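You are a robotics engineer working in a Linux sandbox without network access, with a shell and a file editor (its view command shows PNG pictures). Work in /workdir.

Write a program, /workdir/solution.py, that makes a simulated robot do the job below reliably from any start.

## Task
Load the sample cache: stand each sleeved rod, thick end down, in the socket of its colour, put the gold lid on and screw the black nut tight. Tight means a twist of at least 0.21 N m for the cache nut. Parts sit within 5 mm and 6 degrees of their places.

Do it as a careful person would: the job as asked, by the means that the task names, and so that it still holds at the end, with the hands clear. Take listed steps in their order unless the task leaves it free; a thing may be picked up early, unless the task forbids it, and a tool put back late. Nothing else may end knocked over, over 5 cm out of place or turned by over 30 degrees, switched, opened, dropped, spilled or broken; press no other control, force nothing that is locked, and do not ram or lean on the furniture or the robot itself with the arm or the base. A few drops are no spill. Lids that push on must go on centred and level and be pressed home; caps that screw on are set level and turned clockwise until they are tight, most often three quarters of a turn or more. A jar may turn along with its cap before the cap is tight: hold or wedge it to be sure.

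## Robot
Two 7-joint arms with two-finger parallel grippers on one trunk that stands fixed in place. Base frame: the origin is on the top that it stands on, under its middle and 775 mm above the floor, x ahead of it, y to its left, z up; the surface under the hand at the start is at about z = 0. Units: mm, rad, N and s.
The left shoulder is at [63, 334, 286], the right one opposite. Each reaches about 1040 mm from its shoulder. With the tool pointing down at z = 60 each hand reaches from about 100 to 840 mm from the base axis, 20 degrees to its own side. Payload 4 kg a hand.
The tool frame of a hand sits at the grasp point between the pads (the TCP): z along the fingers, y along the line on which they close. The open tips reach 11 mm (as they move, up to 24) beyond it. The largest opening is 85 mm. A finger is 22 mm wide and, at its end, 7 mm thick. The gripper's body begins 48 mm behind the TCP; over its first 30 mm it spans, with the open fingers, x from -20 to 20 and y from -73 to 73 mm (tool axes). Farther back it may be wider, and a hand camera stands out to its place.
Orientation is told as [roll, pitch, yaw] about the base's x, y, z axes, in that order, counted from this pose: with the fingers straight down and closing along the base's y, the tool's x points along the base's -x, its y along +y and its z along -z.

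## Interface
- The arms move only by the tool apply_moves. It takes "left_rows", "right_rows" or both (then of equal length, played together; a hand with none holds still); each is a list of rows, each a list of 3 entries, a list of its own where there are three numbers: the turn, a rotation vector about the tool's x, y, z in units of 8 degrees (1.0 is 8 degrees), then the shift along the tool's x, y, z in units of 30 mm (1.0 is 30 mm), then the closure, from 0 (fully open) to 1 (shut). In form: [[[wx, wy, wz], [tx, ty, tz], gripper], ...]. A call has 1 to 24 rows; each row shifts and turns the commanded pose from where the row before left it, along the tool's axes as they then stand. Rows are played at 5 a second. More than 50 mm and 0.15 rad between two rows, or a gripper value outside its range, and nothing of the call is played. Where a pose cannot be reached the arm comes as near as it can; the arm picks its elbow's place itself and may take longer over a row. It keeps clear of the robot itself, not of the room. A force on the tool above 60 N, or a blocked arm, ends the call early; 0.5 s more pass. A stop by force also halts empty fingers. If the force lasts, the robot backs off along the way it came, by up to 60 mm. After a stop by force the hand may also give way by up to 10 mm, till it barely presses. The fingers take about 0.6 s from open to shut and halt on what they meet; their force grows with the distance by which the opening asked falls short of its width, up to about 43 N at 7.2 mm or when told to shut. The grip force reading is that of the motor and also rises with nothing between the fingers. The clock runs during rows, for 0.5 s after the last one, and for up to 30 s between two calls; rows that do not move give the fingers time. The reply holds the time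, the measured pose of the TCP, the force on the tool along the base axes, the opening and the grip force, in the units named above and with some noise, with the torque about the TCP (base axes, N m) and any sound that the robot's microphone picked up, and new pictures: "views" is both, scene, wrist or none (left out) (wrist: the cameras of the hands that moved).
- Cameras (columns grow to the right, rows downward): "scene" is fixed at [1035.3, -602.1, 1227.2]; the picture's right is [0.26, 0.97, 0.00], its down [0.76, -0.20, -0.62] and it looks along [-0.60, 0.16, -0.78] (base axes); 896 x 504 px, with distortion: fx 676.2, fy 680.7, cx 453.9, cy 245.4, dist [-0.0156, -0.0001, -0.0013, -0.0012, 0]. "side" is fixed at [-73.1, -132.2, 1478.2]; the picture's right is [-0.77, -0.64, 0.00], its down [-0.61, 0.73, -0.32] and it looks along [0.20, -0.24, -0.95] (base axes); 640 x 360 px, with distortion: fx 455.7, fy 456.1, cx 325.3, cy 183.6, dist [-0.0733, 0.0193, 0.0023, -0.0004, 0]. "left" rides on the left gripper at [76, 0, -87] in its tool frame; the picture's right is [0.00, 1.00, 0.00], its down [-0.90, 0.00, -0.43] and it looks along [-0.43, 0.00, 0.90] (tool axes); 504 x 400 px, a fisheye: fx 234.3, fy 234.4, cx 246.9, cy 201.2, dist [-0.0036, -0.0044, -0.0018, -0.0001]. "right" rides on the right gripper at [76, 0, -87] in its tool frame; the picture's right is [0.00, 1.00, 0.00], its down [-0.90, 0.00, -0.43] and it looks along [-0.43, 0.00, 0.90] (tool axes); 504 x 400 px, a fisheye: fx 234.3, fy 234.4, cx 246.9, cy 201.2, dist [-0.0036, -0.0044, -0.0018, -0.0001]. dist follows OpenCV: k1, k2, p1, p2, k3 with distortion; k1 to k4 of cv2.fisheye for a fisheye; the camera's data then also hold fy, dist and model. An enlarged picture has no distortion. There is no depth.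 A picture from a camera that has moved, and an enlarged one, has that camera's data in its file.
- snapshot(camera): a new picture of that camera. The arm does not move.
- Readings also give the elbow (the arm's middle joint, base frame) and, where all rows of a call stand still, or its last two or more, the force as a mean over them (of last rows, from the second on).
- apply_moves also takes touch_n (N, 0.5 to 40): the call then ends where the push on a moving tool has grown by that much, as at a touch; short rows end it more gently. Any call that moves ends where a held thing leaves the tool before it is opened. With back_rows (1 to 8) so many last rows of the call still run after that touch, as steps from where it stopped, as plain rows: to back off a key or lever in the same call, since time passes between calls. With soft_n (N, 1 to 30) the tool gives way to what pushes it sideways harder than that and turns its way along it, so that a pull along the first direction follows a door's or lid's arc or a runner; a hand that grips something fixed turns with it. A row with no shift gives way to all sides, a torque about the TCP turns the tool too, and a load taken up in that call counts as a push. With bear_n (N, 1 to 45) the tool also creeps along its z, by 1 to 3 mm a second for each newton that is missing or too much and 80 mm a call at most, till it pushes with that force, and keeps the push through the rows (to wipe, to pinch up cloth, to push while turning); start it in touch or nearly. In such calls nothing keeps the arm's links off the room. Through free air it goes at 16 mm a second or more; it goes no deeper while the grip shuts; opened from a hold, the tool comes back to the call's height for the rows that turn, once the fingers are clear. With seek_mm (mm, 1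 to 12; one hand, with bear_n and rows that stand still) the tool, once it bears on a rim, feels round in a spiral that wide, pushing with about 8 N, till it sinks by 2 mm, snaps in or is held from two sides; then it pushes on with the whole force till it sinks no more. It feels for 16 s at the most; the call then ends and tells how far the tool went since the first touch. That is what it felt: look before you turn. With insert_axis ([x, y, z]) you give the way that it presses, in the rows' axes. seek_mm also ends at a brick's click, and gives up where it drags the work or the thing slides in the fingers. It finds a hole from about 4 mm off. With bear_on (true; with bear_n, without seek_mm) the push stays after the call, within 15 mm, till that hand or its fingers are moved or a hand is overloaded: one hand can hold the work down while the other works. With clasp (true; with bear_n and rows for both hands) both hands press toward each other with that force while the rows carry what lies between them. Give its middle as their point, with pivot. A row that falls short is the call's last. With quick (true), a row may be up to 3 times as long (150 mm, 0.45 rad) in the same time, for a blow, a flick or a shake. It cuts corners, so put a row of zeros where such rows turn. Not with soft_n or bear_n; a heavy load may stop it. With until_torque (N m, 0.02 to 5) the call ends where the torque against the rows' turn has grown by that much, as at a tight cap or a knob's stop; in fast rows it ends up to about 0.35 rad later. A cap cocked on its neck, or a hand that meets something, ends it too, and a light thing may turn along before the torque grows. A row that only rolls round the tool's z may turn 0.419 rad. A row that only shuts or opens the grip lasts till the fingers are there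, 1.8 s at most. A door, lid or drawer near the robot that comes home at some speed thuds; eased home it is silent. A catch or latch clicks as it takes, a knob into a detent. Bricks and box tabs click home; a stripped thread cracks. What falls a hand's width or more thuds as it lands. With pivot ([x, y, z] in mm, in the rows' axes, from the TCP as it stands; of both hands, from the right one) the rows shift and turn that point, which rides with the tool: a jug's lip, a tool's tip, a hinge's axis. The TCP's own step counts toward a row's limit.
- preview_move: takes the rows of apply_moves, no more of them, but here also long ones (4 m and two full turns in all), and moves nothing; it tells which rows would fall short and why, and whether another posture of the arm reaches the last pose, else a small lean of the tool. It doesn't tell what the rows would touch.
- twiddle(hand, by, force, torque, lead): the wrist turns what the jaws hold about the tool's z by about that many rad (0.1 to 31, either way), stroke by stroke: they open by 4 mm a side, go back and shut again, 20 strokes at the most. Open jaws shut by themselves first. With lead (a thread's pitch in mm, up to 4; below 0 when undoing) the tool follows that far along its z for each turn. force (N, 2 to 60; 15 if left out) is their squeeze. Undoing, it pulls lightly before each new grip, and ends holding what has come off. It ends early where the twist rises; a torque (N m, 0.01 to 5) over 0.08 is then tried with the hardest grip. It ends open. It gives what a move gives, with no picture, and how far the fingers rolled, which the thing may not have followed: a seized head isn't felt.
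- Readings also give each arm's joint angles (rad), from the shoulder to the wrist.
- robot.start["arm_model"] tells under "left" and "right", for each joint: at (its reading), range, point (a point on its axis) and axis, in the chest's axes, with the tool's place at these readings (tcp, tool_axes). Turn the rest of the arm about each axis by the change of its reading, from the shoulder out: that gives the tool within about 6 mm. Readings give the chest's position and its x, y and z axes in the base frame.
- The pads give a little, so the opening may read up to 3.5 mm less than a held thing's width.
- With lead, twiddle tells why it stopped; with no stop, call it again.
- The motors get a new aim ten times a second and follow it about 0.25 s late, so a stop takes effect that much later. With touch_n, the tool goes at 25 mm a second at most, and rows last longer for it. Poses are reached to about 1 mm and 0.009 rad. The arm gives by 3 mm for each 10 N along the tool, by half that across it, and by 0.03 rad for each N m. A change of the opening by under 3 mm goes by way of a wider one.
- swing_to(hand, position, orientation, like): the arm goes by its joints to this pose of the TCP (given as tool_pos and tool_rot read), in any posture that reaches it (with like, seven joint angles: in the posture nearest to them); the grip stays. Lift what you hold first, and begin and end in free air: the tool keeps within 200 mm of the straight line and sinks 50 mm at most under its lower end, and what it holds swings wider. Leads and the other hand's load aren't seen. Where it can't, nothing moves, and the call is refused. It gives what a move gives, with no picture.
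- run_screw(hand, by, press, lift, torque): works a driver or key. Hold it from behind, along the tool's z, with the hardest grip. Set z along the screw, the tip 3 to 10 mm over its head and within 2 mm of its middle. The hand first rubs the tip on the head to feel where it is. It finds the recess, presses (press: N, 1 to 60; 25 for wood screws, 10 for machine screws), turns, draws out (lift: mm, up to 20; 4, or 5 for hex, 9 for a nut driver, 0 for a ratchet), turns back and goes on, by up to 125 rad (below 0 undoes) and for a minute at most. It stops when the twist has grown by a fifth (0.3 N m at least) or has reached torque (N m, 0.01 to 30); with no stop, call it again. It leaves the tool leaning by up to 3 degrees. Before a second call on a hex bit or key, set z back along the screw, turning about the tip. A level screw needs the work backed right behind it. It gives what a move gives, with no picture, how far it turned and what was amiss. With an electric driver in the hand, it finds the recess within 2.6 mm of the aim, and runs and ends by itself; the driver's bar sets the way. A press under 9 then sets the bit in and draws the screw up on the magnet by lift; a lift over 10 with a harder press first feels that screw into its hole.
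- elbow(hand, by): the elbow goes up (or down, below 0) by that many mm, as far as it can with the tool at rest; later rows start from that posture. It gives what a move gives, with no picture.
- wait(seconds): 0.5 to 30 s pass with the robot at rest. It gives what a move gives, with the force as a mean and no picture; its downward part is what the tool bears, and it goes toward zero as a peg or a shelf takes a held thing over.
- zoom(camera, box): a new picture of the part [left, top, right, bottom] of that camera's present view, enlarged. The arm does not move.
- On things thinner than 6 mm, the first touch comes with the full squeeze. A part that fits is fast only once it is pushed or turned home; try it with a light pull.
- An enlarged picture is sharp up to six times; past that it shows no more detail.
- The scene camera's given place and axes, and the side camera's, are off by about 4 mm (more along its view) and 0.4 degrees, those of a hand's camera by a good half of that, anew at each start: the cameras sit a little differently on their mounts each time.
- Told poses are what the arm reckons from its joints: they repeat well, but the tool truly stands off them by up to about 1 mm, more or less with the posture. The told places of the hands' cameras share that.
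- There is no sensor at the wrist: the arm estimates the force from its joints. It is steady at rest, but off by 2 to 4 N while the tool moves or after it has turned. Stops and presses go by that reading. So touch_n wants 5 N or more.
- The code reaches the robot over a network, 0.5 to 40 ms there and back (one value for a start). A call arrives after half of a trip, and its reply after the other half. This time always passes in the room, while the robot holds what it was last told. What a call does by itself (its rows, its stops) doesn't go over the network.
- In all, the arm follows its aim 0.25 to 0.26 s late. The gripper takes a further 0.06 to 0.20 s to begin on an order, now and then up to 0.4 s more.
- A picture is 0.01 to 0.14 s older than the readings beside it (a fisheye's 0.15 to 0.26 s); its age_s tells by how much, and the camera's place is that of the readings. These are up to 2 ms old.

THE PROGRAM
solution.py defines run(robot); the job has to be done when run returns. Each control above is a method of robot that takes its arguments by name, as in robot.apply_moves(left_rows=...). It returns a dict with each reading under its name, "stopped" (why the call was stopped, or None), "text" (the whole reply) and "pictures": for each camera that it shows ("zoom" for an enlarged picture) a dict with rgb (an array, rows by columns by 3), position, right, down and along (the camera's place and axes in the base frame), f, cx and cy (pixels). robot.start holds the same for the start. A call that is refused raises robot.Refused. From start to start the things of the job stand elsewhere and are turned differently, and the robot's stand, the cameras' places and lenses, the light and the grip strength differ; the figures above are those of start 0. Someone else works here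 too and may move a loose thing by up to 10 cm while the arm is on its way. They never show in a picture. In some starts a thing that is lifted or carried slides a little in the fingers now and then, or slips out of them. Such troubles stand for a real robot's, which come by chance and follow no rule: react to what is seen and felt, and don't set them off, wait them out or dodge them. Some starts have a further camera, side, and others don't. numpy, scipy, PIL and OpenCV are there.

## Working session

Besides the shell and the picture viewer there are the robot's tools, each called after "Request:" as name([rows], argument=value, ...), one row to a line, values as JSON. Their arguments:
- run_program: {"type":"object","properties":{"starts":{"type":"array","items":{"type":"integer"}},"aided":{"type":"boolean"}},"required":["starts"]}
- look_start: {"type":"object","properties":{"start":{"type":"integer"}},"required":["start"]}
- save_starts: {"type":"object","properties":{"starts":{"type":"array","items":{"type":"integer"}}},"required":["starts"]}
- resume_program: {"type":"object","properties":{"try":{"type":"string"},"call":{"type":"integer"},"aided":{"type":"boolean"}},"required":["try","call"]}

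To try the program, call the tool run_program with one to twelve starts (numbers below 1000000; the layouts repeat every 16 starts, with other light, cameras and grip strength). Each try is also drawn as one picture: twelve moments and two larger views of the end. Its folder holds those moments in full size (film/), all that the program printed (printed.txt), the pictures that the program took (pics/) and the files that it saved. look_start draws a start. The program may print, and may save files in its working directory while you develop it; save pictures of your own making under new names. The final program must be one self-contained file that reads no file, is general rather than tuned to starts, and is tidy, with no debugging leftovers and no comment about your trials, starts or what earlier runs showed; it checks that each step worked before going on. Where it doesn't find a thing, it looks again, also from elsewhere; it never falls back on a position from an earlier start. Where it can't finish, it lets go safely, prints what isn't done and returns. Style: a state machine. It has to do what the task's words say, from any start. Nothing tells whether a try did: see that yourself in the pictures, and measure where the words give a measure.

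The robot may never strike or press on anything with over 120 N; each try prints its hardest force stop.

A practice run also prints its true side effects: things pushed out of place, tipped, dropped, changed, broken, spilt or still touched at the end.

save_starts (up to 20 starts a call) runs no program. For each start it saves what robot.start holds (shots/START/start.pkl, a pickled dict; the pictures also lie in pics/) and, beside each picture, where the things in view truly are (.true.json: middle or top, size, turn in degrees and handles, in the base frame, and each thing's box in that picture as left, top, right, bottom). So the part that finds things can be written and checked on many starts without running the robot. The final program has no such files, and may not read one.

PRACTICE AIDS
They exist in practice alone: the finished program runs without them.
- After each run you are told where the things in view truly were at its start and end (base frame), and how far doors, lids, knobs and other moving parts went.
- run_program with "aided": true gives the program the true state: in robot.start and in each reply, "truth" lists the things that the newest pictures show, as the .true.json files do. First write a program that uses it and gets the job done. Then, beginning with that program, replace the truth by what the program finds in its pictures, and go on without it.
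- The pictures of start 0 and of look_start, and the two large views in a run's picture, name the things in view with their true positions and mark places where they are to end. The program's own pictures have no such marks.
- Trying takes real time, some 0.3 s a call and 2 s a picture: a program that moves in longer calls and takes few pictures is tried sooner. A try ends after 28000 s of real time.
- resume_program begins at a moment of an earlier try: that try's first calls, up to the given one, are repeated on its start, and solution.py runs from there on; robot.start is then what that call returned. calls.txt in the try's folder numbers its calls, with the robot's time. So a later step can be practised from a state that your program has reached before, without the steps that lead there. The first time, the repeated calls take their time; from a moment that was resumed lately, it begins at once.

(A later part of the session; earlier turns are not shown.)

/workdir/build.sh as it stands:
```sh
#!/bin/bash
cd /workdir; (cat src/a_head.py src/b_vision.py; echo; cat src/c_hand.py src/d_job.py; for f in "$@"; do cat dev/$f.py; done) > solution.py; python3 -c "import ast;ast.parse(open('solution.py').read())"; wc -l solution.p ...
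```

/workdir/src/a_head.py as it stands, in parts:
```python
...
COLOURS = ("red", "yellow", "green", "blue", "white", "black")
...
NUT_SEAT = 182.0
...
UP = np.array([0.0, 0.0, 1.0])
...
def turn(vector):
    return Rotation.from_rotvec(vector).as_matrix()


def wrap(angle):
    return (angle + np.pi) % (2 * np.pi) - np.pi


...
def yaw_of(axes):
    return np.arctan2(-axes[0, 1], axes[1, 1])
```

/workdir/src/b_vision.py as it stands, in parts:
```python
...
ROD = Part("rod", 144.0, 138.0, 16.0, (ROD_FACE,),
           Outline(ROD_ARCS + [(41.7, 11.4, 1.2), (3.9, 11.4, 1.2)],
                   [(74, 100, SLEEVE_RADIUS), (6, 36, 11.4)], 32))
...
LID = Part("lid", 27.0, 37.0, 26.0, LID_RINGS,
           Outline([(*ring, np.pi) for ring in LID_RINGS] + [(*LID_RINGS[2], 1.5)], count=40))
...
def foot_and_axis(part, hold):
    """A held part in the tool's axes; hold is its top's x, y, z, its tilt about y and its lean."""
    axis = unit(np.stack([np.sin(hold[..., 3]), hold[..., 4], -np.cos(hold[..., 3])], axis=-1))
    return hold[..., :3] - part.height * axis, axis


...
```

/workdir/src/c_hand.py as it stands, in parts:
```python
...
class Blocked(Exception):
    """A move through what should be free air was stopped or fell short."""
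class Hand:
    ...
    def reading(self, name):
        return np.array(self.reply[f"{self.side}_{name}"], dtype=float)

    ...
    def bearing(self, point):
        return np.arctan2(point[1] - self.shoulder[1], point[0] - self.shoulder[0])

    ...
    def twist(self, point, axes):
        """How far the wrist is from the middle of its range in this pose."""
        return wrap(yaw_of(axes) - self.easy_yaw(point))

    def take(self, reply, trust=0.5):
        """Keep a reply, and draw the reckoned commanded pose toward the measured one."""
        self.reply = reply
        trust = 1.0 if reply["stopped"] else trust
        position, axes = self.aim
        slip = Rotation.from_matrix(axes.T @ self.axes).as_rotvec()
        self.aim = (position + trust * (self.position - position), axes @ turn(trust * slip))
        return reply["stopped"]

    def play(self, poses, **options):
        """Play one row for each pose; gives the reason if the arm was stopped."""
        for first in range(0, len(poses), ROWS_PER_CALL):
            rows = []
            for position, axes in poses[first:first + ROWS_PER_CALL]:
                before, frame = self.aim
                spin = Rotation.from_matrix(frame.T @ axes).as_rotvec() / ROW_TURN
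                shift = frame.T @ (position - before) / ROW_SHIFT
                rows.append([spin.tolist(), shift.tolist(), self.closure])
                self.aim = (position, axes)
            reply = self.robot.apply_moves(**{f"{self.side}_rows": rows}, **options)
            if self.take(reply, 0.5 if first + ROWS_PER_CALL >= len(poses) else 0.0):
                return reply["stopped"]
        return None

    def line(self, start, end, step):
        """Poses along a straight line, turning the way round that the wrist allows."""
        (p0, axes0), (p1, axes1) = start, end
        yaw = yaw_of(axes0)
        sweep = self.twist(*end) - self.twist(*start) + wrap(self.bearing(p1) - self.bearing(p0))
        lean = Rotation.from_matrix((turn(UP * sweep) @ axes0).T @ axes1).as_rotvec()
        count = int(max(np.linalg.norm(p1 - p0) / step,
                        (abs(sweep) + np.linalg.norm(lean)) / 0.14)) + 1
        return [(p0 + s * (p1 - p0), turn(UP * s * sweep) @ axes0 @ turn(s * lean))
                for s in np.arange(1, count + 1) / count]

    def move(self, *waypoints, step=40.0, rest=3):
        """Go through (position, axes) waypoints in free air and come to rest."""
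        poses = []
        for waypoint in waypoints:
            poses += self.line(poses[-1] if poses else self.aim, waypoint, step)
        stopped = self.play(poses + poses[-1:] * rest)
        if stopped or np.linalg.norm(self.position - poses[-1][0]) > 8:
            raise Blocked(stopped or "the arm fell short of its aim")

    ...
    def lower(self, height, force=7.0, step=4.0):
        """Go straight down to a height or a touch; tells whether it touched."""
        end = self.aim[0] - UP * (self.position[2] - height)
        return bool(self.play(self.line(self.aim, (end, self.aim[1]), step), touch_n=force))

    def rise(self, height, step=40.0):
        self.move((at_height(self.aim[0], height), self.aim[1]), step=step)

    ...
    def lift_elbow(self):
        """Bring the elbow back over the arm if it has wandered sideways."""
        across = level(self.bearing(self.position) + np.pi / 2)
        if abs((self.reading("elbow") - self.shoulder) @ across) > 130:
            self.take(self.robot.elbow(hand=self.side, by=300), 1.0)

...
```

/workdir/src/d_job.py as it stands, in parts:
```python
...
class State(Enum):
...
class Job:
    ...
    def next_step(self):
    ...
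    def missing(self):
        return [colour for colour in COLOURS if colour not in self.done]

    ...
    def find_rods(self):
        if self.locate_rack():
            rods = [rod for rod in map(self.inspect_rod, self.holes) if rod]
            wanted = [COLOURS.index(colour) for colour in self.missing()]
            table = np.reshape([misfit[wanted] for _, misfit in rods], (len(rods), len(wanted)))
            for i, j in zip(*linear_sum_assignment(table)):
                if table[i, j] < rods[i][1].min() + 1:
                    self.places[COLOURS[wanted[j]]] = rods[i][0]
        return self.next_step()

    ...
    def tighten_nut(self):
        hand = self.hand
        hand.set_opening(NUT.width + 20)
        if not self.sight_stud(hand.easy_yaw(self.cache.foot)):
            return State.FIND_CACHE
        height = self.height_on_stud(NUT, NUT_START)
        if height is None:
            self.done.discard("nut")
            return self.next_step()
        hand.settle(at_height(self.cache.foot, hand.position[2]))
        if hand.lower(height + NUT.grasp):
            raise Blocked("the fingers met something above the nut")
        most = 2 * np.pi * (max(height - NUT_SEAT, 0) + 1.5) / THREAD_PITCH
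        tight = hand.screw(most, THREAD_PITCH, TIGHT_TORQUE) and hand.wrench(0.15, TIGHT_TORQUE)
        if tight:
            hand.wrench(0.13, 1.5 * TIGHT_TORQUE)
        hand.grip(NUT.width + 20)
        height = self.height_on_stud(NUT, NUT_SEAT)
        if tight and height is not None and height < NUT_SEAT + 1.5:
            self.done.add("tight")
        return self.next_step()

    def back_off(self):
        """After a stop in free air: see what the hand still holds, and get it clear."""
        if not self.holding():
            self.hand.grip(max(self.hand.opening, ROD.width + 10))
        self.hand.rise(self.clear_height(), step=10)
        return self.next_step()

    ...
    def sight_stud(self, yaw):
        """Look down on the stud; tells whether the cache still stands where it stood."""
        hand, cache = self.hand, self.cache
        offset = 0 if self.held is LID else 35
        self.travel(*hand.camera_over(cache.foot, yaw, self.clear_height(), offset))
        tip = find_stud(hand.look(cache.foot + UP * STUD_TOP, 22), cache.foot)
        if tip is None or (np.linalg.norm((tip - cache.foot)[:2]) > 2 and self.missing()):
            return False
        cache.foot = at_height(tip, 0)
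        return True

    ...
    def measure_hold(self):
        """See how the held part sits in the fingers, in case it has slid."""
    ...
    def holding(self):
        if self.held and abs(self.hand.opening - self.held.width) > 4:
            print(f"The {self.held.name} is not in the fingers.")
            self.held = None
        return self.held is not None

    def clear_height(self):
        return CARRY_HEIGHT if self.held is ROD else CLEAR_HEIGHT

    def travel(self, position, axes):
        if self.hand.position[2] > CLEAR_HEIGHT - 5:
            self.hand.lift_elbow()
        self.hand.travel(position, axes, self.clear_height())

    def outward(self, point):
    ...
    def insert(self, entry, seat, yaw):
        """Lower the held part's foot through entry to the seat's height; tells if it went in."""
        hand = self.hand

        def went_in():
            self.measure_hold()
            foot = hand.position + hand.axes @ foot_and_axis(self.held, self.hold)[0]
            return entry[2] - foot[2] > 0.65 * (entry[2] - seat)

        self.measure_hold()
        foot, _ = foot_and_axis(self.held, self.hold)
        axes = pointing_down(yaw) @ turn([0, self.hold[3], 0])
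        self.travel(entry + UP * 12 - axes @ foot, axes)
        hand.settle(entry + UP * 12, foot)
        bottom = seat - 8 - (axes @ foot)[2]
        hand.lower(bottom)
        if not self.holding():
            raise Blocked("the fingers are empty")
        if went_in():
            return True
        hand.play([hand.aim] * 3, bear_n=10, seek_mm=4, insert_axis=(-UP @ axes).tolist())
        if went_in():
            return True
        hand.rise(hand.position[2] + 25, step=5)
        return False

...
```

View /workdir/pics/z.png

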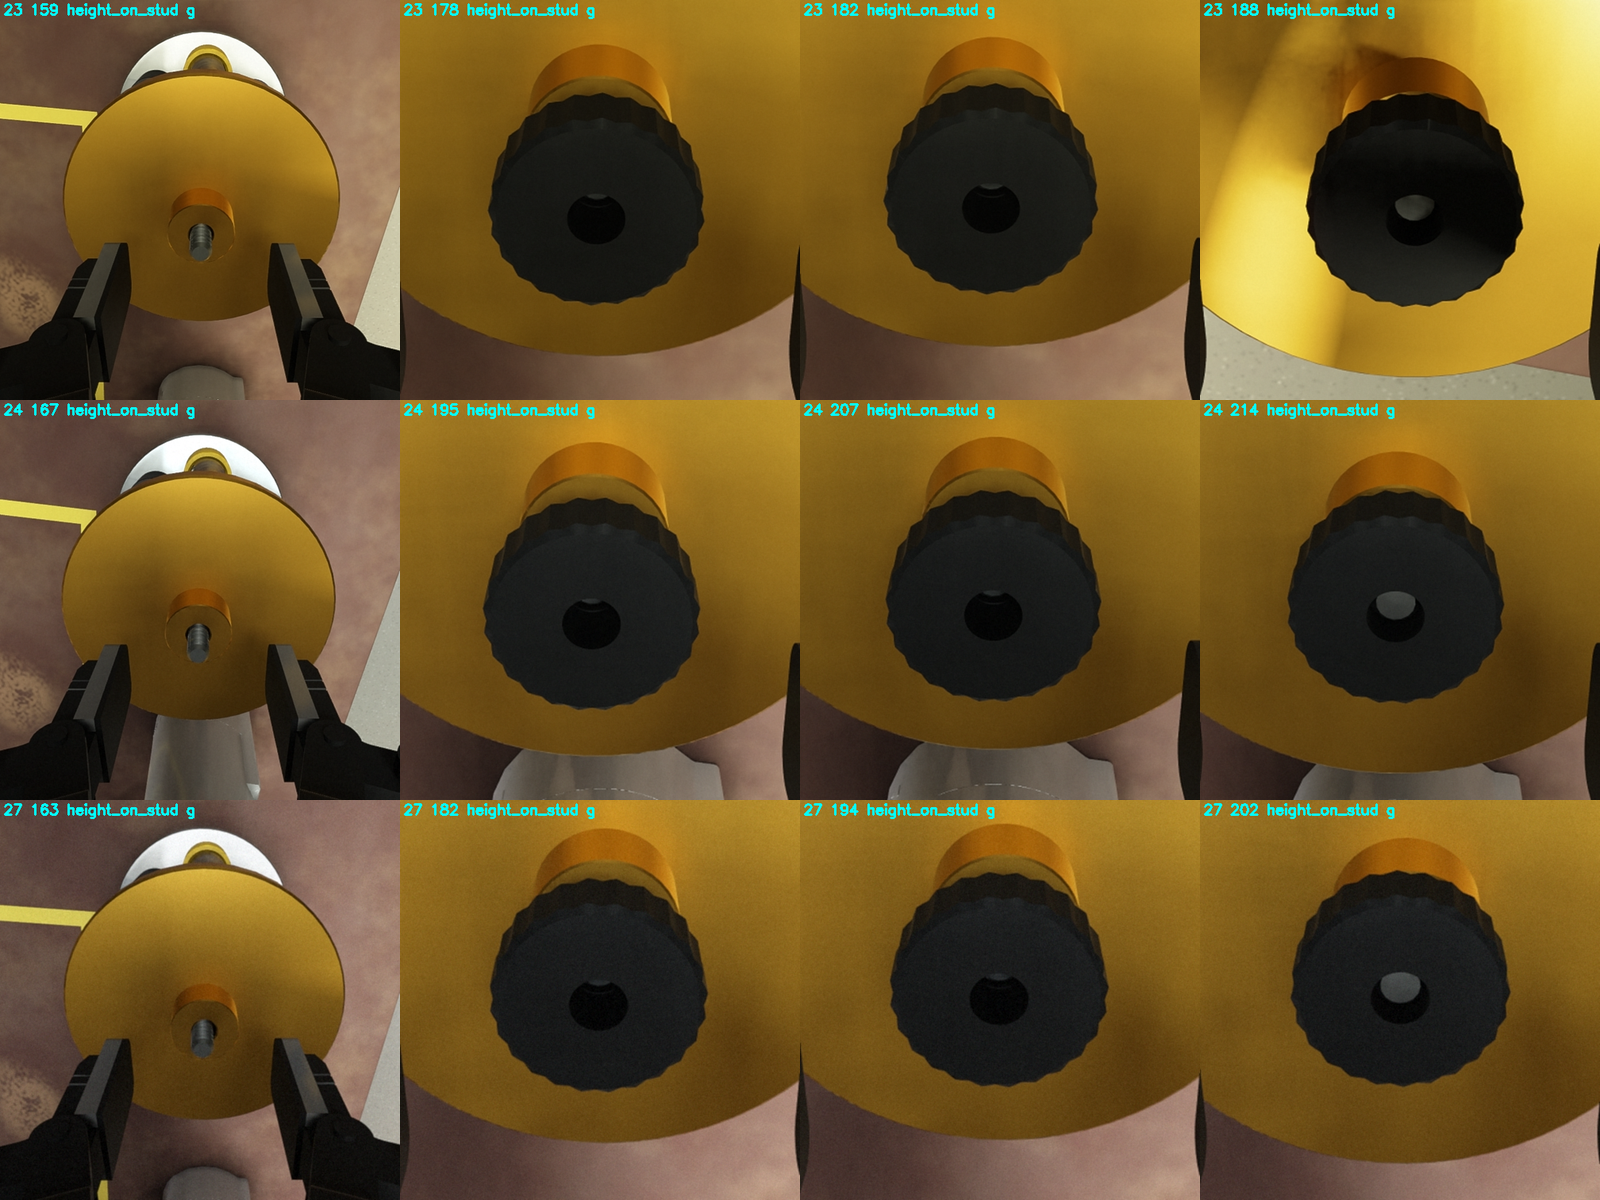

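```bash
cd /workdir && cat > dev/ed.py <<'E'
def sub(path,*pairs):
    p='/workdir/src/'+path; s=open(p).read()
    for a,b in zip(pairs[::2],pairs[1::2]):
        if isinstance(a,tuple):
            i=s.index(a[0]); j=s.index(a[1],i+1); s=s[:i]+b+s[j:]
        else:
            assert s.count(a)==1,(s.count(a),a); s=s.replace(a,b)
    open(p,'w').write(s)
E
cd dev && python3 - <<'E'
from ed import sub
sub('c_hand.py',
('    def take(','    def play('),'''    def take(self, reply, trust):
        """Keep a reply, and draw the reckoned commanded pose toward the measured one."""
        self.reply = reply
        trust = 1.0 if reply["stopped"] or not self.is_at(*self.aim) else trust
        position, axes = self.aim
        self.aim = (position + trust * (self.position - position),
                    axes @ turn(trust * turn_between(axes, self.axes)))
        return reply["stopped"]

    def is_at(self, position, axes):
        return (np.linalg.norm(self.position - position) < 5
                and np.linalg.norm(turn_between(axes, self.axes)) < 0.06)

''',
'Rotation.from_matrix(frame.T @ axes).as_rotvec()','turn_between(frame, axes)',
('        yaw = yaw_of(axes0)','        count = int('),'''        sweep = wrap(yaw_of(axes1) - yaw_of(axes0))
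        if abs(sweep) > 0.05:
            wrist = self.wrist_sense * self.reading("joint angles")[6]
            rough = self.twist(*end) - wrist + wrap(self.bearing(p1) - self.bearing(p0))
            sweep = rough + wrap(sweep - rough)
        lean = turn_between(turn(UP * sweep) @ axes0, axes1)
''',
'if stopped or np.linalg.norm(self.position - poses[-1][0]) > 8:','if stopped or not self.is_at(*poses[-1]):',
'    def rise(','''    def feel_in(self):
        """Bear down and feel round for the hole."""
        self.play([self.aim] * 3, bear_n=10, seek_mm=4, insert_axis=(-UP @ self.axes).tolist())
        self.take(self.reply, 1.0)

    def rise(''')
sub('a_head.py','def wrap(','''def turn_between(axes, other):
    return Rotation.from_matrix(axes.T @ other).as_rotvec()


def wrap(''')
sub('d_job.py',
'offset = 0 if self.held is LID else 35','offset = 35 if self.held is ROD else 0',
'max(height - NUT_SEAT, 0) + 1.5','max(height - NUT_SEAT, 0) + 2',
('        hand.lower(bottom)','        hand.rise(hand.position[2] + 25'),'''        for push in (lambda: hand.lower(bottom), lambda: hand.lower(bottom, 12, 2), hand.feel_in):
            push()
            if not self.holding():
                raise Blocked("the fingers are empty")
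            self.measure_hold()
            reached = hand.position + hand.axes @ foot_and_axis(self.held, self.hold)[0]
            if entry[2] - reached[2] > 0.65 * (entry[2] - seat):
                return True
''',
('\n        def went_in():','        self.measure_hold()\n        foot, _ = foot_and_axis(self.held, self.hold)\n        axes'),'',
'''        self.hand.rise(self.clear_height(), step=10)
''','''        self.hand.lift_elbow()
        self.hand.rise(self.clear_height(), step=10)
''',
'''                    self.places[COLOURS[wanted[j]]] = rods[i][0]
        return self.next_step()''','''                    self.places[COLOURS[wanted[j]]] = rods[i][0]
        return State.PICK_ROD if self.places.keys() & self.missing() else State.CHECK_RODS''')
E
cd ..; grep -A26 'def insert' src/d_job.py; cat > dev/summ.sh <<'E'
for d in runs/$1_*; do echo ${d##*start} $(grep -oE '\] [A-Z_]{5,}' $d/notes.txt | cut -c3- | tr '\n' ' ' | sed 's/PARK_OTHER_ARM FIND_CACHE MEASURE_CACHE FIND_RODS//; s/PICK_ROD SEAT_ROD /./g; s/CHECK_RODS PICK_LID SEAT_LID/L/; s/PICK_NUT START_NUT TIGHTEN_NUT WITHDRAW/N/' | cut -c1-250) '| lows' $(grep -c 'lower.*foot' $d/notes.txt) seek $(grep -c SEEK $d/notes.txt) '|' $(grep -B1 height_on $d/notes.txt | grep upright | sed -E 's/.*\(([0-9.]+), .* ([0-9.]+) *\]\)/\2/') '|' $(grep -oE 'rolled: [0-9.]+' $d/notes.txt | cut -c9- | paste -sd+ | python3 -c "import sys;print(round(eval(sys.stdin.read().strip() or '0'),1))") $(grep -E 'wrench|screw' $d/notes.txt | awk '{printf substr($NF,1,1)}') $(grep -oE 'in row [0-9]+ \(right hand\): the torque' $d/notes.txt | cut -c8-9); done
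E
./build.sh spy
```

```text
    def insert(self, entry, seat, yaw):
        """Lower the held part's foot through entry to the seat's height; tells if it went in."""
        hand = self.hand
        self.measure_hold()
        foot, _ = foot_and_axis(self.held, self.hold)
        axes = pointing_down(yaw) @ turn([0, self.hold[3], 0])
        self.travel(entry + UP * 12 - axes @ foot, axes)
        hand.settle(entry + UP * 12, foot)
        bottom = seat - 8 - (axes @ foot)[2]
        for push in (lambda: hand.lower(bottom), lambda: hand.lower(bottom, 12, 2), hand.feel_in):
            push()
            if not self.holding():
                raise Blocked("the fingers are empty")
            self.measure_hold()
            reached = hand.position + hand.axes @ foot_and_axis(self.held, self.hold)[0]
            if entry[2] - reached[2] > 0.65 * (entry[2] - seat):
                return True
        hand.rise(hand.position[2] + 25, step=5)
        return False

    def let_go(self, gap, seat):
        """Open the fingers by gap and lift them to a hover over the part at its seat."""
        part, self.held = self.held, None
        self.hand.grip(part.width + gap)
        self.hand.rise(seat[2] + part.grasp + HOVER, step=15)

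    def put_on_stud(self, part, seat):
1122 solution.py
```

Request:
run_program(starts=[32,33,34,35,36,37,38,39,40,41,42,43], aided=true)

```text
start 32: the program ran to its end; ended at 495 s after 223 calls; force stops 0; side effects: none; picture: runs/013_start32/film.png
truly, at the start (base frame, mm): sleeved rod middle [460.0, -321.0, 80.0], turned 166.0 degrees; sleeved rod middle [466.0, -380.0, 80.0], turned -144.0 degrees; sleeved rod middle [454.0, -261.0, 80.0], turned 116.0 degrees; sleeved rod middle [400.0, -327.0, 80.0], turned -34.0 degrees; sleeved rod middle [472.0, -440.0, 80.0], turned -94.0 degrees; sleeved rod middle [413.0, -446.0, 80.0], turned 66.0 degrees; cache lid middle [20.0, -835.0, 14.0], turned -84.0 degrees; cache nut middle [121.0, -804.0, 9.0], turned 122.0 degrees; weighing cup middle [480.0, -560.0, 40.0], turned -90.0 degrees; bench scale tare button middle [424.0, -785.0, 19.0], slid to -0.0 (shut 0.0, open 2.0); bench scale middle [510.0, -730.0, 9.0], turned -90.0 degrees; soil cup middle [620.0, -550.0, 48.0], turned -90.0 degrees; rod rack middle [433.0, -354.0, 21.0], turned -84.0 degrees; soil tamper middle [240.0, -220.0, 68.0], turned -90.0 degrees; sample cache middle [85.0, -645.0, 98.0], turned -90.0 degrees
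truly, at the end (base frame, mm): sleeved rod middle [85.0, -685.0, 90.0], turned 79.0 degrees; sleeved rod middle [120.0, -665.0, 90.0], turned -167.0 degrees; sleeved rod middle [120.0, -625.0, 90.0], turned -45.0 degrees; sleeved rod middle [85.0, -605.0, 90.0], turned -122.0 degrees; sleeved rod middle [51.0, -625.0, 90.0], turned -109.0 degrees; sleeved rod middle [51.0, -665.0, 90.0], turned -66.0 degrees; cache lid middle [85.0, -645.0, 169.0], turned -63.0 degrees; cache nut middle [85.0, -645.0, 190.0], turned 69.0 degrees; sample cache middle [85.0, -645.0, 98.0], turned -90.0 degrees; tote lid middle [901.0, 191.0, 123.0], turned -84.0 degrees
truly, parts that move: bench scale tare button slides from 0 (shut) to 2 (open) mm: -0 at the start, -0 to -0 on the way, -0 at the end
SEAT_LID was interrupted: stopped in row 7 (right hand): the held thing left the tool; the commanded pose is now the measured one
The lid is not in the fingers.
The cache is loaded and shut.

start 33: the program ran to its end; ended at 451 s after 201 calls; force stops 0; side effects: none; picture: runs/013_start33/film.png
truly, at the start (base frame, mm): sleeved rod middle [496.0, -257.0, 80.0], turned 143.0 degrees; sleeved rod middle [478.0, -315.0, 80.0], turned -167.0 degrees; sleeved rod middle [513.0, -200.0, 80.0], turned 93.0 degrees; sleeved rod middle [438.0, -240.0, 80.0], turned -57.0 degrees; sleeved rod middle [461.0, -372.0, 80.0], turned -117.0 degrees; sleeved rod middle [404.0, -355.0, 80.0], turned 43.0 degrees; cache lid middle [34.0, -836.0, 14.0], turned 104.0 degrees; cache nut middle [148.0, -756.0, 9.0], turned -169.0 degrees; weighing cup middle [480.0, -560.0, 40.0], turned -90.0 degrees; soil cup middle [620.0, -550.0, 48.0], turned -90.0 degrees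; jar lid middle [750.0, -470.0, 89.0], turned -86.0 degrees; jar lid middle [758.0, -565.0, 89.0], turned -78.0 degrees; bench scale middle [510.0, -730.0, 9.0], turned -90.0 degrees; soil scoop middle [610.0, -350.0, 21.0], turned -90.0 degrees; rod rack middle [458.0, -277.0, 21.0], turned -107.0 degrees; jar lid middle [758.0, -375.0, 89.0], turned -94.0 degrees
truly, at the end (base frame, mm): sleeved rod middle [85.0, -685.0, 90.0], turned 44.0 degrees; sleeved rod middle [119.0, -665.0, 90.0], turned 161.0 degrees; sleeved rod middle [120.0, -625.0, 90.0], turned -71.0 degrees; sleeved rod middle [85.0, -605.0, 90.0], turned -160.0 degrees; sleeved rod middle [51.0, -625.0, 90.0], turned -141.0 degrees; sleeved rod middle [51.0, -665.0, 90.0], turned -104.0 degrees; cache lid middle [85.0, -644.0, 169.0], turned 117.0 degrees; cache nut middle [85.0, -645.0, 190.0], turned 139.0 degrees; sample cache middle [85.0, -645.0, 98.0], turned -90.0 degrees; tote lid middle [901.0, 192.0, 123.0], turned -84.0 degrees
truly, parts that move: bench scale tare button slides from 0 (shut) to 2 (open) mm: -0 at the start, -0 to -0 on the way, -0 at the end
The cache is loaded and shut.

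start 34: the program ran to its end; ended at 475 s after 213 calls; force stops 0; side effects: none; picture: runs/013_start34/film.png
truly, at the start (base frame, mm): sleeved rod middle [501.0, -301.0, 80.0], turned 156.0 degrees; sleeved rod middle [497.0, -360.0, 80.0], turned -154.0 degrees; sleeved rod middle [505.0, -241.0, 80.0], turned 106.0 degrees; sleeved rod middle [441.0, -297.0, 80.0], turned -44.0 degrees; sleeved rod middle [493.0, -420.0, 80.0], turned -104.0 degrees; sleeved rod middle [433.0, -417.0, 80.0], turned 56.0 degrees; cache lid middle [36.0, -797.0, 14.0], turned -99.0 degrees; cache nut middle [144.0, -781.0, 9.0], turned -123.0 degrees; weighing cup middle [480.0, -560.0, 40.0], turned -90.0 degrees; rod rack middle [469.0, -329.0, 21.0], turned -94.0 degrees; soil cup middle [620.0, -550.0, 48.0], turned -90.0 degrees; soil scoop middle [610.0, -350.0, 21.0], turned -90.0 degrees; jar lid middle [750.0, -470.0, 89.0], turned -86.0 degrees; bench scale middle [510.0, -730.0, 9.0], turned -90.0 degrees; jar lid middle [758.0, -565.0, 89.0], turned -78.0 degrees; soil tamper middle [240.0, -220.0, 68.0], turned -90.0 degrees
truly, at the end (base frame, mm): sleeved rod middle [85.0, -686.0, 90.0], turned 63.0 degrees; sleeved rod middle [120.0, -665.0, 90.0], turned -179.0 degrees; sleeved rod middle [120.0, -625.0, 90.0], turned -55.0 degrees; sleeved rod middle [85.0, -606.0, 90.0], turned -138.0 degrees; sleeved rod middle [50.0, -625.0, 90.0], turned -122.0 degrees; sleeved rod middle [50.0, -665.0, 90.0], turned -81.0 degrees; cache lid middle [85.0, -645.0, 169.0], turned -62.0 degrees; cache nut middle [85.0, -645.0, 190.0], turned -169.0 degrees; sample cache middle [85.0, -645.0, 98.0], turned -90.0 degrees; tote lid middle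 [901.0, 192.0, 123.0], turned -84.0 degrees
truly, parts that move: bench scale tare button slides from 0 (shut) to 2 (open) mm: -0 at the start, -0 to -0 on the way, -0 at the end
The cache is loaded and shut.

start 35: the program ran to its end; ended at 460 s after 202 calls; force stops 0; side effects: none; picture: runs/013_start35/film.png
truly, at the start (base frame, mm): sleeved rod middle [423.0, -219.0, 80.0], turned -178.0 degrees; sleeved rod middle [445.0, -275.0, 80.0], turned -128.0 degrees; sleeved rod middle [400.0, -164.0, 80.0], turned 132.0 degrees; sleeved rod middle [367.0, -242.0, 80.0], turned -18.0 degrees; sleeved rod middle [468.0, -330.0, 80.0], turned -78.0 degrees; sleeved rod middle [412.0, -353.0, 80.0], turned 82.0 degrees; cache lid middle [-15.0, -835.0, 14.0], turned -145.0 degrees; cache nut middle [117.0, -809.0, 9.0], turned 169.0 degrees; rod rack middle [406.0, -258.0, 21.0], turned -68.0 degrees; weighing cup middle [480.0, -560.0, 40.0], turned -90.0 degrees; soil tamper middle [240.0, -220.0, 68.0], turned -90.0 degrees; soil cup middle [620.0, -550.0, 48.0], turned -90.0 degrees; jar lid middle [750.0, -280.0, 89.0], turned -102.0 degrees; soil scoop middle [610.0, -350.0, 21.0], turned -90.0 degrees; sample jar middle [750.0, -280.0, 47.0], turned -102.0 degrees; jar lid middle [750.0, -470.0, 89.0], turned -86.0 degrees
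truly, at the end (base frame, mm): sleeved rod middle [85.0, -685.0, 90.0], turned 75.0 degrees; sleeved rod middle [120.0, -664.0, 90.0], turned -166.0 degrees; sleeved rod middle [119.0, -625.0, 90.0], turned -44.0 degrees; sleeved rod middle [85.0, -605.0, 90.0], turned -124.0 degrees; sleeved rod middle [50.0, -625.0, 90.0], turned -108.0 degrees; sleeved rod middle [50.0, -665.0, 90.0], turned -65.0 degrees; cache lid middle [85.0, -645.0, 169.0], turned -108.0 degrees; cache nut middle [85.0, -645.0, 190.0], turned 136.0 degrees; sample cache middle [85.0, -645.0, 98.0], turned -90.0 degrees; tote lid middle [901.0, 191.0, 123.0], turned -84.0 degrees; tote lid middle [902.0, 197.0, 110.0], turned -84.0 degrees
truly, parts that move: bench scale tare button slides from 0 (shut) to 2 (open) mm: -0 at the start, -0 to -0 on the way, -0 at the end
The cache is loaded and shut.

start 36: the program ran to its end; ended at 467 s after 203 calls; force stops 0; side effects: none; picture: runs/013_start36/film.png
truly, at the start (base frame, mm): sleeved rod middle [420.0, -236.0, 80.0], turned 177.0 degrees; sleeved rod middle [437.0, -293.0, 80.0], turned -133.0 degrees; sleeved rod middle [403.0, -178.0, 80.0], turned 127.0 degrees; sleeved rod middle [363.0, -253.0, 80.0], turned -23.0 degrees; sleeved rod middle [455.0, -351.0, 80.0], turned -83.0 degrees; sleeved rod middle [397.0, -368.0, 80.0], turned 77.0 degrees; cache lid middle [39.0, -815.0, 14.0], turned 3.0 degrees; cache nut middle [153.0, -840.0, 9.0], turned -144.0 degrees; soil tamper middle [240.0, -220.0, 68.0], turned -90.0 degrees; rod rack middle [400.0, -273.0, 21.0], turned -73.0 degrees; weighing cup middle [480.0, -560.0, 40.0], turned -90.0 degrees; soil cup middle [620.0, -550.0,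 48.0], turned -90.0 degrees; soil scoop middle [610.0, -350.0, 21.0], turned -90.0 degrees; jar lid middle [750.0, -470.0, 89.0], turned -86.0 degrees; jar lid middle [758.0, -375.0, 89.0], turned -94.0 degrees; jar lid middle [758.0, -565.0, 89.0], turned -78.0 degrees
truly, at the end (base frame, mm): sleeved rod middle [85.0, -685.0, 90.0], turned 80.0 degrees; sleeved rod middle [120.0, -665.0, 90.0], turned -169.0 degrees; sleeved rod middle [120.0, -626.0, 90.0], turned -48.0 degrees; sleeved rod middle [85.0, -605.0, 90.0], turned -128.0 degrees; sleeved rod middle [51.0, -625.0, 90.0], turned -111.0 degrees; sleeved rod middle [50.0, -665.0, 90.0], turned -67.0 degrees; cache lid middle [85.0, -645.0, 169.0], turned 26.0 degrees; cache nut middle [85.0, -645.0, 190.0], turned 167.0 degrees; sample cache middle [85.0, -645.0, 98.0], turned -90.0 degrees
truly, parts that move: bench scale tare button slides from 0 (shut) to 2 (open) mm: -0 at the start, -0 to -0 on the way, -0 at the end
The cache is loaded and shut.

start 37: the program ran to its end; ended at 483 s after 213 calls; force stops 0; side effects: none; picture: runs/013_start37/film.png
truly, at the start (base frame, mm): sleeved rod middle [478.0, -210.0, 80.0], turned 156.0 degrees; sleeved rod middle [474.0, -270.0, 80.0], turned -154.0 degrees; sleeved rod middle [482.0, -151.0, 80.0], turned 106.0 degrees; sleeved rod middle [418.0, -206.0, 80.0], turned -44.0 degrees; sleeved rod middle [470.0, -330.0, 80.0], turned -104.0 degrees; sleeved rod middle [410.0, -326.0, 80.0], turned 56.0 degrees; cache lid middle [33.0, -724.0, 14.0], turned -89.0 degrees; cache nut middle [148.0, -682.0, 9.0], turned -89.0 degrees; weighing cup middle [480.0, -460.0, 40.0], turned -90.0 degrees; soil cup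 middle [620.0, -450.0, 48.0], turned -90.0 degrees; bench scale middle [510.0, -630.0, 9.0], turned -90.0 degrees; rod rack middle [446.0, -238.0, 21.0], turned -94.0 degrees; bench scale tare button middle [424.0, -685.0, 19.0], slid to -0.0 (shut 0.0, open 2.0); jar lid middle [758.0, -465.0, 89.0], turned -78.0 degrees; jar lid middle [750.0, -370.0, 89.0], turned -86.0 degrees; soil scoop middle [610.0, -250.0, 21.0], turned -90.0 degrees
truly, at the end (base frame, mm): sleeved rod middle [85.0, -586.0, 90.0], turned 50.0 degrees; sleeved rod middle [120.0, -565.0, 90.0], turned 168.0 degrees; sleeved rod middle [119.0, -526.0, 90.0], turned -67.0 degrees; sleeved rod middle [85.0, -505.0, 90.0], turned -153.0 degrees; sleeved rod middle [50.0, -525.0, 90.0], turned -134.0 degrees; sleeved rod middle [50.0, -565.0, 90.0], turned -95.0 degrees; cache lid middle [85.0, -545.0, 169.0], turned -61.0 degrees; cache nut middle [85.0, -545.0, 190.0], turned -122.0 degrees; sample cache middle [85.0, -545.0, 98.0], turned -90.0 degrees; tote lid middle [901.0, 291.0, 123.0], turned -84.0 degrees; tote lid middle [902.0, 297.0, 110.0], turned -84.0 degrees
truly, parts that move: bench scale tare button slides from 0 (shut) to 2 (open) mm: -0 at the start, -0 to -0 on the way, -0 at the end
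The cache is loaded and shut.

start 38: the program ran to its end; ended at 484 s after 207 calls; force stops 0; side effects: none; picture: runs/013_start38/film.png
truly, at the start (base frame, mm): sleeved rod middle [465.0, -319.0, 80.0], turned -177.0 degrees; sleeved rod middle [488.0, -374.0, 80.0], turned -127.0 degrees; sleeved rod middle [441.0, -263.0, 80.0], turned 133.0 degrees; sleeved rod middle [409.0, -342.0, 80.0], turned -17.0 degrees; sleeved rod middle [512.0, -429.0, 80.0], turned -77.0 degrees; sleeved rod middle [456.0, -453.0, 80.0], turned 83.0 degrees; cache lid middle [-10.0, -822.0, 14.0], turned 154.0 degrees; cache nut middle [102.0, -805.0, 9.0], turned 170.0 degrees; weighing cup middle [480.0, -560.0, 40.0], turned -90.0 degrees; rod rack middle [449.0, -358.0, 21.0], turned -67.0 degrees; soil cup middle [620.0, -550.0, 48.0], turned -90.0 degrees; bench scale middle [510.0, -730.0, 9.0], turned -90.0 degrees; soil tamper middle [240.0, -220.0, 68.0], turned -90.0 degrees; soil scoop middle [610.0, -350.0, 21.0], turned -90.0 degrees; bench scale tare button middle [424.0, -785.0, 19.0], slid to -0.0 (shut 0.0, open 2.0); jar lid middle [750.0, -470.0, 89.0], turned -86.0 degrees
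truly, at the end (base frame, mm): sleeved rod middle [85.0, -685.0, 90.0], turned 92.0 degrees; sleeved rod middle [120.0, -664.0, 90.0], turned -151.0 degrees; sleeved rod middle [119.0, -625.0, 90.0], turned -27.0 degrees; sleeved rod middle [85.0, -605.0, 90.0], turned -105.0 degrees; sleeved rod middle [50.0, -626.0, 90.0], turned -94.0 degrees; sleeved rod middle [50.0, -666.0, 90.0], turned -50.0 degrees; cache lid middle [85.0, -646.0, 169.0], turned -173.0 degrees; cache nut middle [85.0, -645.0, 190.0], turned 140.0 degrees; sample cache middle [85.0, -645.0, 98.0], turned -90.0 degrees; tote lid middle [901.0, 192.0, 123.0], turned -84.0 degrees; tote lid middle [902.0, 197.0, 110.0], turned -84.0 degrees
truly, parts that move: bench scale tare button slides from 0 (shut) to 2 (open) mm: -0 at the start, -0 to -0 on the way, -0 at the end
The cache is loaded and shut.

start 39: the program ran to its end; ended at 479 s after 213 calls; force stops 0; side effects: none; picture: runs/013_start39/film.png
truly, at the start (base frame, mm): sleeved rod middle [462.0, -260.0, 80.0], turned 172.0 degrees; sleeved rod middle [475.0, -319.0, 80.0], turned -138.0 degrees; sleeved rod middle [450.0, -201.0, 80.0], turned 122.0 degrees; sleeved rod middle [404.0, -272.0, 80.0], turned -28.0 degrees; sleeved rod middle [487.0, -378.0, 80.0], turned -88.0 degrees; sleeved rod middle [428.0, -390.0, 80.0], turned 72.0 degrees; cache lid middle [25.0, -807.0, 14.0], turned 47.0 degrees; cache nut middle [151.0, -791.0, 9.0], turned 112.0 degrees; weighing cup middle [480.0, -560.0, 40.0], turned -90.0 degrees; rod rack middle [439.0, -296.0, 21.0], turned -78.0 degrees; soil cup middle [620.0, -550.0, 48.0], turned -90.0 degrees; soil scoop middle [610.0, -350.0, 21.0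], turned -90.0 degrees; soil tamper middle [240.0, -220.0, 68.0], turned -90.0 degrees; bench scale middle [510.0, -730.0, 9.0], turned -90.0 degrees; jar lid middle [750.0, -470.0, 89.0], turned -86.0 degrees; bench scale tare button middle [424.0, -785.0, 19.0], slid to -0.0 (shut 0.0, open 2.0)
truly, at the end (base frame, mm): sleeved rod middle [84.0, -685.0, 90.0], turned 71.0 degrees; sleeved rod middle [119.0, -665.0, 90.0], turned -168.0 degrees; sleeved rod middle [120.0, -625.0, 90.0], turned -47.0 degrees; sleeved rod middle [85.0, -605.0, 90.0], turned -131.0 degrees; sleeved rod middle [50.0, -625.0, 90.0], turned -112.0 degrees; sleeved rod middle [50.0, -665.0, 90.0], turned -69.0 degrees; cache lid middle [84.0, -646.0, 169.0], turned 72.0 degrees; cache nut middle [85.0, -645.0, 190.0], turned 62.0 degrees; sample cache middle [85.0, -645.0, 98.0], turned -90.0 degrees; tote lid middle [901.0, 191.0, 123.0], turned -84.0 degrees; tote lid middle [902.0, 197.0, 110.0], turned -84.0 degrees
truly, parts that move: bench scale tare button slides from 0 (shut) to 2 (open) mm: -0 at the start, -0 to -0 on the way, -0 at the end
The cache is loaded and shut.

start 40: the program ran to its end; ended at 480 s after 211 calls; force stops 0; side effects: none; picture: runs/013_start40/film.png
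truly, at the start (base frame, mm): sleeved rod middle [492.0, -178.0, 80.0], turned 155.0 degrees; sleeved rod middle [487.0, -238.0, 80.0], turned -155.0 degrees; sleeved rod middle [497.0, -118.0, 80.0], turned 105.0 degrees; sleeved rod middle [432.0, -173.0, 80.0], turned -45.0 degrees; sleeved rod middle [482.0, -297.0, 80.0], turned -105.0 degrees; sleeved rod middle [422.0, -292.0, 80.0], turned 55.0 degrees; cache lid middle [33.0, -708.0, 14.0], turned -76.0 degrees; cache nut middle [140.0, -735.0, 9.0], turned -40.0 degrees; bench scale tare button middle [424.0, -685.0, 19.0], slid to -0.0 (shut 0.0, open 2.0); bench scale middle [510.0, -630.0, 9.0], turned -90.0 degrees; weighing cup middle [480.0, -460.0, 40.0], turned -90.0 degrees; rod rack middle [459.0, -205.0, 21.0], turned -95.0 degrees; soil tamper middle [240.0, -120.0, 68.0], turned -90.0 degrees; soil cup middle [620.0, -450.0, 48.0], turned -90.0 degrees; soil scoop middle [610.0, -250.0, 21.0], turned -90.0 degrees; jar lid middle [750.0, -180.0, 89.0], turned -102.0 degrees
truly, at the end (base frame, mm): sleeved rod middle [85.0, -585.0, 90.0], turned 46.0 degrees; sleeved rod middle [119.0, -565.0, 90.0], turned 163.0 degrees; sleeved rod middle [120.0, -525.0, 90.0], turned -70.0 degrees; sleeved rod middle [85.0, -505.0, 90.0], turned -158.0 degrees; sleeved rod middle [51.0, -525.0, 90.0], turned -142.0 degrees; sleeved rod middle [50.0, -565.0, 90.0], turned -103.0 degrees; cache lid middle [84.0, -544.0, 169.0], turned -60.0 degrees; cache nut middle [85.0, -545.0, 190.0], turned -76.0 degrees; sample cache middle [85.0, -545.0, 98.0], turned -90.0 degrees; tote lid middle [901.0, 292.0, 123.0], turned -84.0 degrees; tote lid middle [902.0, 297.0, 110.0], turned -84.0 degrees; stock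 tote middle [902.0, 297.0, 52.0], turned -84.0 degrees
truly, parts that move: bench scale tare button slides from 0 (shut) to 2 (open) mm: -0 at the start, -0 to -0 on the way, -0 at the end
The cache is loaded and shut.

start 41: the program ran to its end; ended at 459 s after 207 calls; force stops 0; side effects: none; picture: runs/013_start41/film.png
truly, at the start (base frame, mm): sleeved rod middle [457.0, -249.0, 80.0], turned 167.0 degrees; sleeved rod middle [464.0, -308.0, 80.0], turned -143.0 degrees; sleeved rod middle [450.0, -189.0, 80.0], turned 117.0 degrees; sleeved rod middle [398.0, -256.0, 80.0], turned -33.0 degrees; sleeved rod middle [471.0, -368.0, 80.0], turned -93.0 degrees; sleeved rod middle [411.0, -375.0, 80.0], turned 67.0 degrees; cache lid middle [-13.0, -829.0, 14.0], turned 78.0 degrees; cache nut middle [115.0, -786.0, 9.0], turned 37.0 degrees; weighing cup middle [480.0, -560.0, 40.0], turned -90.0 degrees; soil cup middle [620.0, -550.0, 48.0], turned -90.0 degrees; jar lid middle [758.0, -565.0, 89.0], turned -78.0 degrees; jar lid middle [750.0, -470.0, 89.0], turned -86.0 degrees; bench scale middle [510.0, -730.0, 9.0], turned -90.0 degrees; sample jar middle [758.0, -565.0, 47.0], turned -78.0 degrees; sample jar middle [750.0, -470.0, 47.0], turned -86.0 degrees; soil scoop middle [610.0, -350.0, 21.0], turned -90.0 degrees
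truly, at the end (base frame, mm): sleeved rod middle [85.0, -685.0, 90.0], turned 65.0 degrees; sleeved rod middle [120.0, -665.0, 90.0], turned -177.0 degrees; sleeved rod middle [120.0, -625.0, 90.0], turned -54.0 degrees; sleeved rod middle [85.0, -605.0, 90.0], turned -136.0 degrees; sleeved rod middle [51.0, -625.0, 90.0], turned -118.0 degrees; sleeved rod middle [50.0, -664.0, 90.0], turned -76.0 degrees; cache lid middle [85.0, -645.0, 169.0], turned 116.0 degrees; cache nut middle [85.0, -645.0, 190.0], turned 0.0 degrees; sample cache middle [85.0, -645.0, 98.0], turned -90.0 degrees; tote lid middle [901.0, 191.0, 123.0], turned -84.0 degrees; tote lid middle [902.0, 197.0, 110.0], turned -84.0 degrees; stock tote middle [902.0, 197.0, 52.0], turned -84.0 degrees
truly, parts that move: bench scale tare button slides from 0 (shut) to 2 (open) mm: -0 at the start, -0 to -0 on the way, -0 at the end
The cache is loaded and shut.

start 42: the program ran to its end; ended at 472 s after 212 calls; force stops 0; side effects: none; picture: runs/013_start42/film.png
truly, at the start (base frame, mm): sleeved rod middle [484.0, -250.0, 80.0], turned 172.0 degrees; sleeved rod middle [496.0, -308.0, 80.0], turned -138.0 degrees; sleeved rod middle [472.0, -191.0, 80.0], turned 122.0 degrees; sleeved rod middle [425.0, -262.0, 80.0], turned -28.0 degrees; sleeved rod middle [508.0, -367.0, 80.0], turned -88.0 degrees; sleeved rod middle [449.0, -379.0, 80.0], turned 72.0 degrees; cache lid middle [29.0, -809.0, 14.0], turned 175.0 degrees; cache nut middle [151.0, -803.0, 9.0], turned 59.0 degrees; weighing cup middle [480.0, -560.0, 40.0], turned -90.0 degrees; soil cup middle [620.0, -550.0, 48.0], turned -90.0 degrees; bench scale middle [510.0, -730.0, 9.0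], turned -90.0 degrees; bench scale tare button middle [424.0, -785.0, 19.0], slid to -0.0 (shut 0.0, open 2.0); jar lid middle [758.0, -565.0, 89.0], turned -78.0 degrees; jar lid middle [750.0, -470.0, 89.0], turned -86.0 degrees; sample jar middle [758.0, -565.0, 47.0], turned -78.0 degrees; soil tamper middle [240.0, -220.0, 68.0], turned -90.0 degrees
truly, at the end (base frame, mm): sleeved rod middle [84.0, -685.0, 90.0], turned 67.0 degrees; sleeved rod middle [120.0, -665.0, 90.0], turned -167.0 degrees; sleeved rod middle [119.0, -625.0, 90.0], turned -47.0 degrees; sleeved rod middle [84.0, -605.0, 90.0], turned -133.0 degrees; sleeved rod middle [50.0, -625.0, 90.0], turned -113.0 degrees; sleeved rod middle [50.0, -665.0, 90.0], turned -71.0 degrees; cache lid middle [84.0, -645.0, 169.0], turned -154.0 degrees; cache nut middle [85.0, -645.0, 190.0], turned 25.0 degrees; sample cache middle [85.0, -645.0, 98.0], turned -90.0 degrees; tote lid middle [901.0, 191.0, 123.0], turned -84.0 degrees; tote lid middle [902.0, 197.0, 110.0], turned -84.0 degrees
truly, parts that move: bench scale tare button slides from 0 (shut) to 2 (open) mm: -0 at the start, -0 to -0 on the way, -0 at the end
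The cache is loaded and shut.

start 43: the program ran to its end; ended at 474 s after 210 calls; force stops 0; side effects: none; picture: runs/013_start43/film.png
truly, at the start (base frame, mm): sleeved rod middle [470.0, -330.0, 80.0], turned 167.0 degrees; sleeved rod middle [478.0, -390.0, 80.0], turned -143.0 degrees; sleeved rod middle [463.0, -271.0, 80.0], turned 117.0 degrees; sleeved rod middle [411.0, -338.0, 80.0], turned -33.0 degrees; sleeved rod middle [485.0, -450.0, 80.0], turned -93.0 degrees; sleeved rod middle [426.0, -457.0, 80.0], turned 67.0 degrees; cache lid middle [-13.0, -847.0, 14.0], turned 9.0 degrees; cache nut middle [146.0, -817.0, 9.0], turned -50.0 degrees; weighing cup middle [480.0, -560.0, 40.0], turned -90.0 degrees; rod rack middle [444.0, -364.0, 21.0], turned -83.0 degrees; soil cup middle [620.0, -550.0, 48.0], turned -90.0 degrees; soil scoop middle [610.0, -350.0, 21.0], turned -90.0 degrees; jar lid middle [750.0, -470.0, 89.0], turned -86.0 degrees; soil tamper middle [240.0, -220.0, 68.0], turned -90.0 degrees; jar lid middle [758.0, -375.0, 89.0], turned -94.0 degrees; jar lid middle [758.0, -565.0, 89.0], turned -78.0 degrees
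truly, at the end (base frame, mm): sleeved rod middle [85.0, -686.0, 90.0], turned 78.0 degrees; sleeved rod middle [119.0, -665.0, 90.0], turned -165.0 degrees; sleeved rod middle [120.0, -625.0, 90.0], turned -41.0 degrees; sleeved rod middle [85.0, -605.0, 90.0], turned -121.0 degrees; sleeved rod middle [50.0, -625.0, 90.0], turned -108.0 degrees; sleeved rod middle [50.0, -665.0, 90.0], turned -64.0 degrees; cache lid middle [85.0, -645.0, 169.0], turned 28.0 degrees; cache nut middle [85.0, -645.0, 190.0], turned -100.0 degrees; sample cache middle [85.0, -645.0, 98.0], turned -90.0 degrees; tote lid middle [901.0, 191.0, 123.0], turned -84.0 degrees; tote lid middle [902.0, 197.0, 110.0], turned -84.0 degrees
truly, parts that move: bench scale tare button slides from 0 (shut) to 2 (open) mm: -0 at the start, -0 to -0 on the way, -0 at the end
The cache is loaded and shut.
```

```bash
cd /workdir; bash dev/summ.sh 013
```

```text
32 ......L BACK_OFF PICK_LID SEAT_LID N | lows 9 seek 1 | 155.4 190.03 190.18 182.82 | 38.1 TTF 4
33 ......L N | lows 8 seek 0 | 155.67 189.66 190.14 182.12 | 38.1 TTT 3 4
34 ......CHECK_RODS PICK_LID PICK_LID SEAT_LID N | lows 8 seek 0 | 155.13 190.34 189.6 182.16 | 38.1 TTT 3 3
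35 ......L N | lows 8 seek 0 | 154.87 189.72 189.19 181.85 | 38.1 TTT 4 3
36 ......L N | lows 8 seek 0 | 155.16 189.78 190.17 182.33 | 38.1 TTT 8 6
37 ......L PICK_NUT N | lows 9 seek 0 | 154.78 190.45 190.17 182.15 | 37.8 TTF 3
38 ......L N | lows 9 seek 1 | 154.08 190.78 189.92 182.57 | 38.1 TTT 3 8
39 ......L N | lows 8 seek 0 | 153.96 189.74 188.92 181.75 | 38.1 TTF 3
40 ......L N | lows 8 seek 0 | 155.44 189.22 189.4 181.76 | 37.9 TTT 3 7
41 ......L N | lows 8 seek 0 | 154.21 190.54 190.03 182.62 | 37.6 TTT 3 3
42 ......L PICK_NUT N | lows 8 seek 0 | 156.1 189.76 190.43 183.19 | 37.6 TTT 3 3
43 ......L PICK_NUT N | lows 8 seek 0 | 155.63 188.8 189.26 181.88 | 38.1 TTF 3
```

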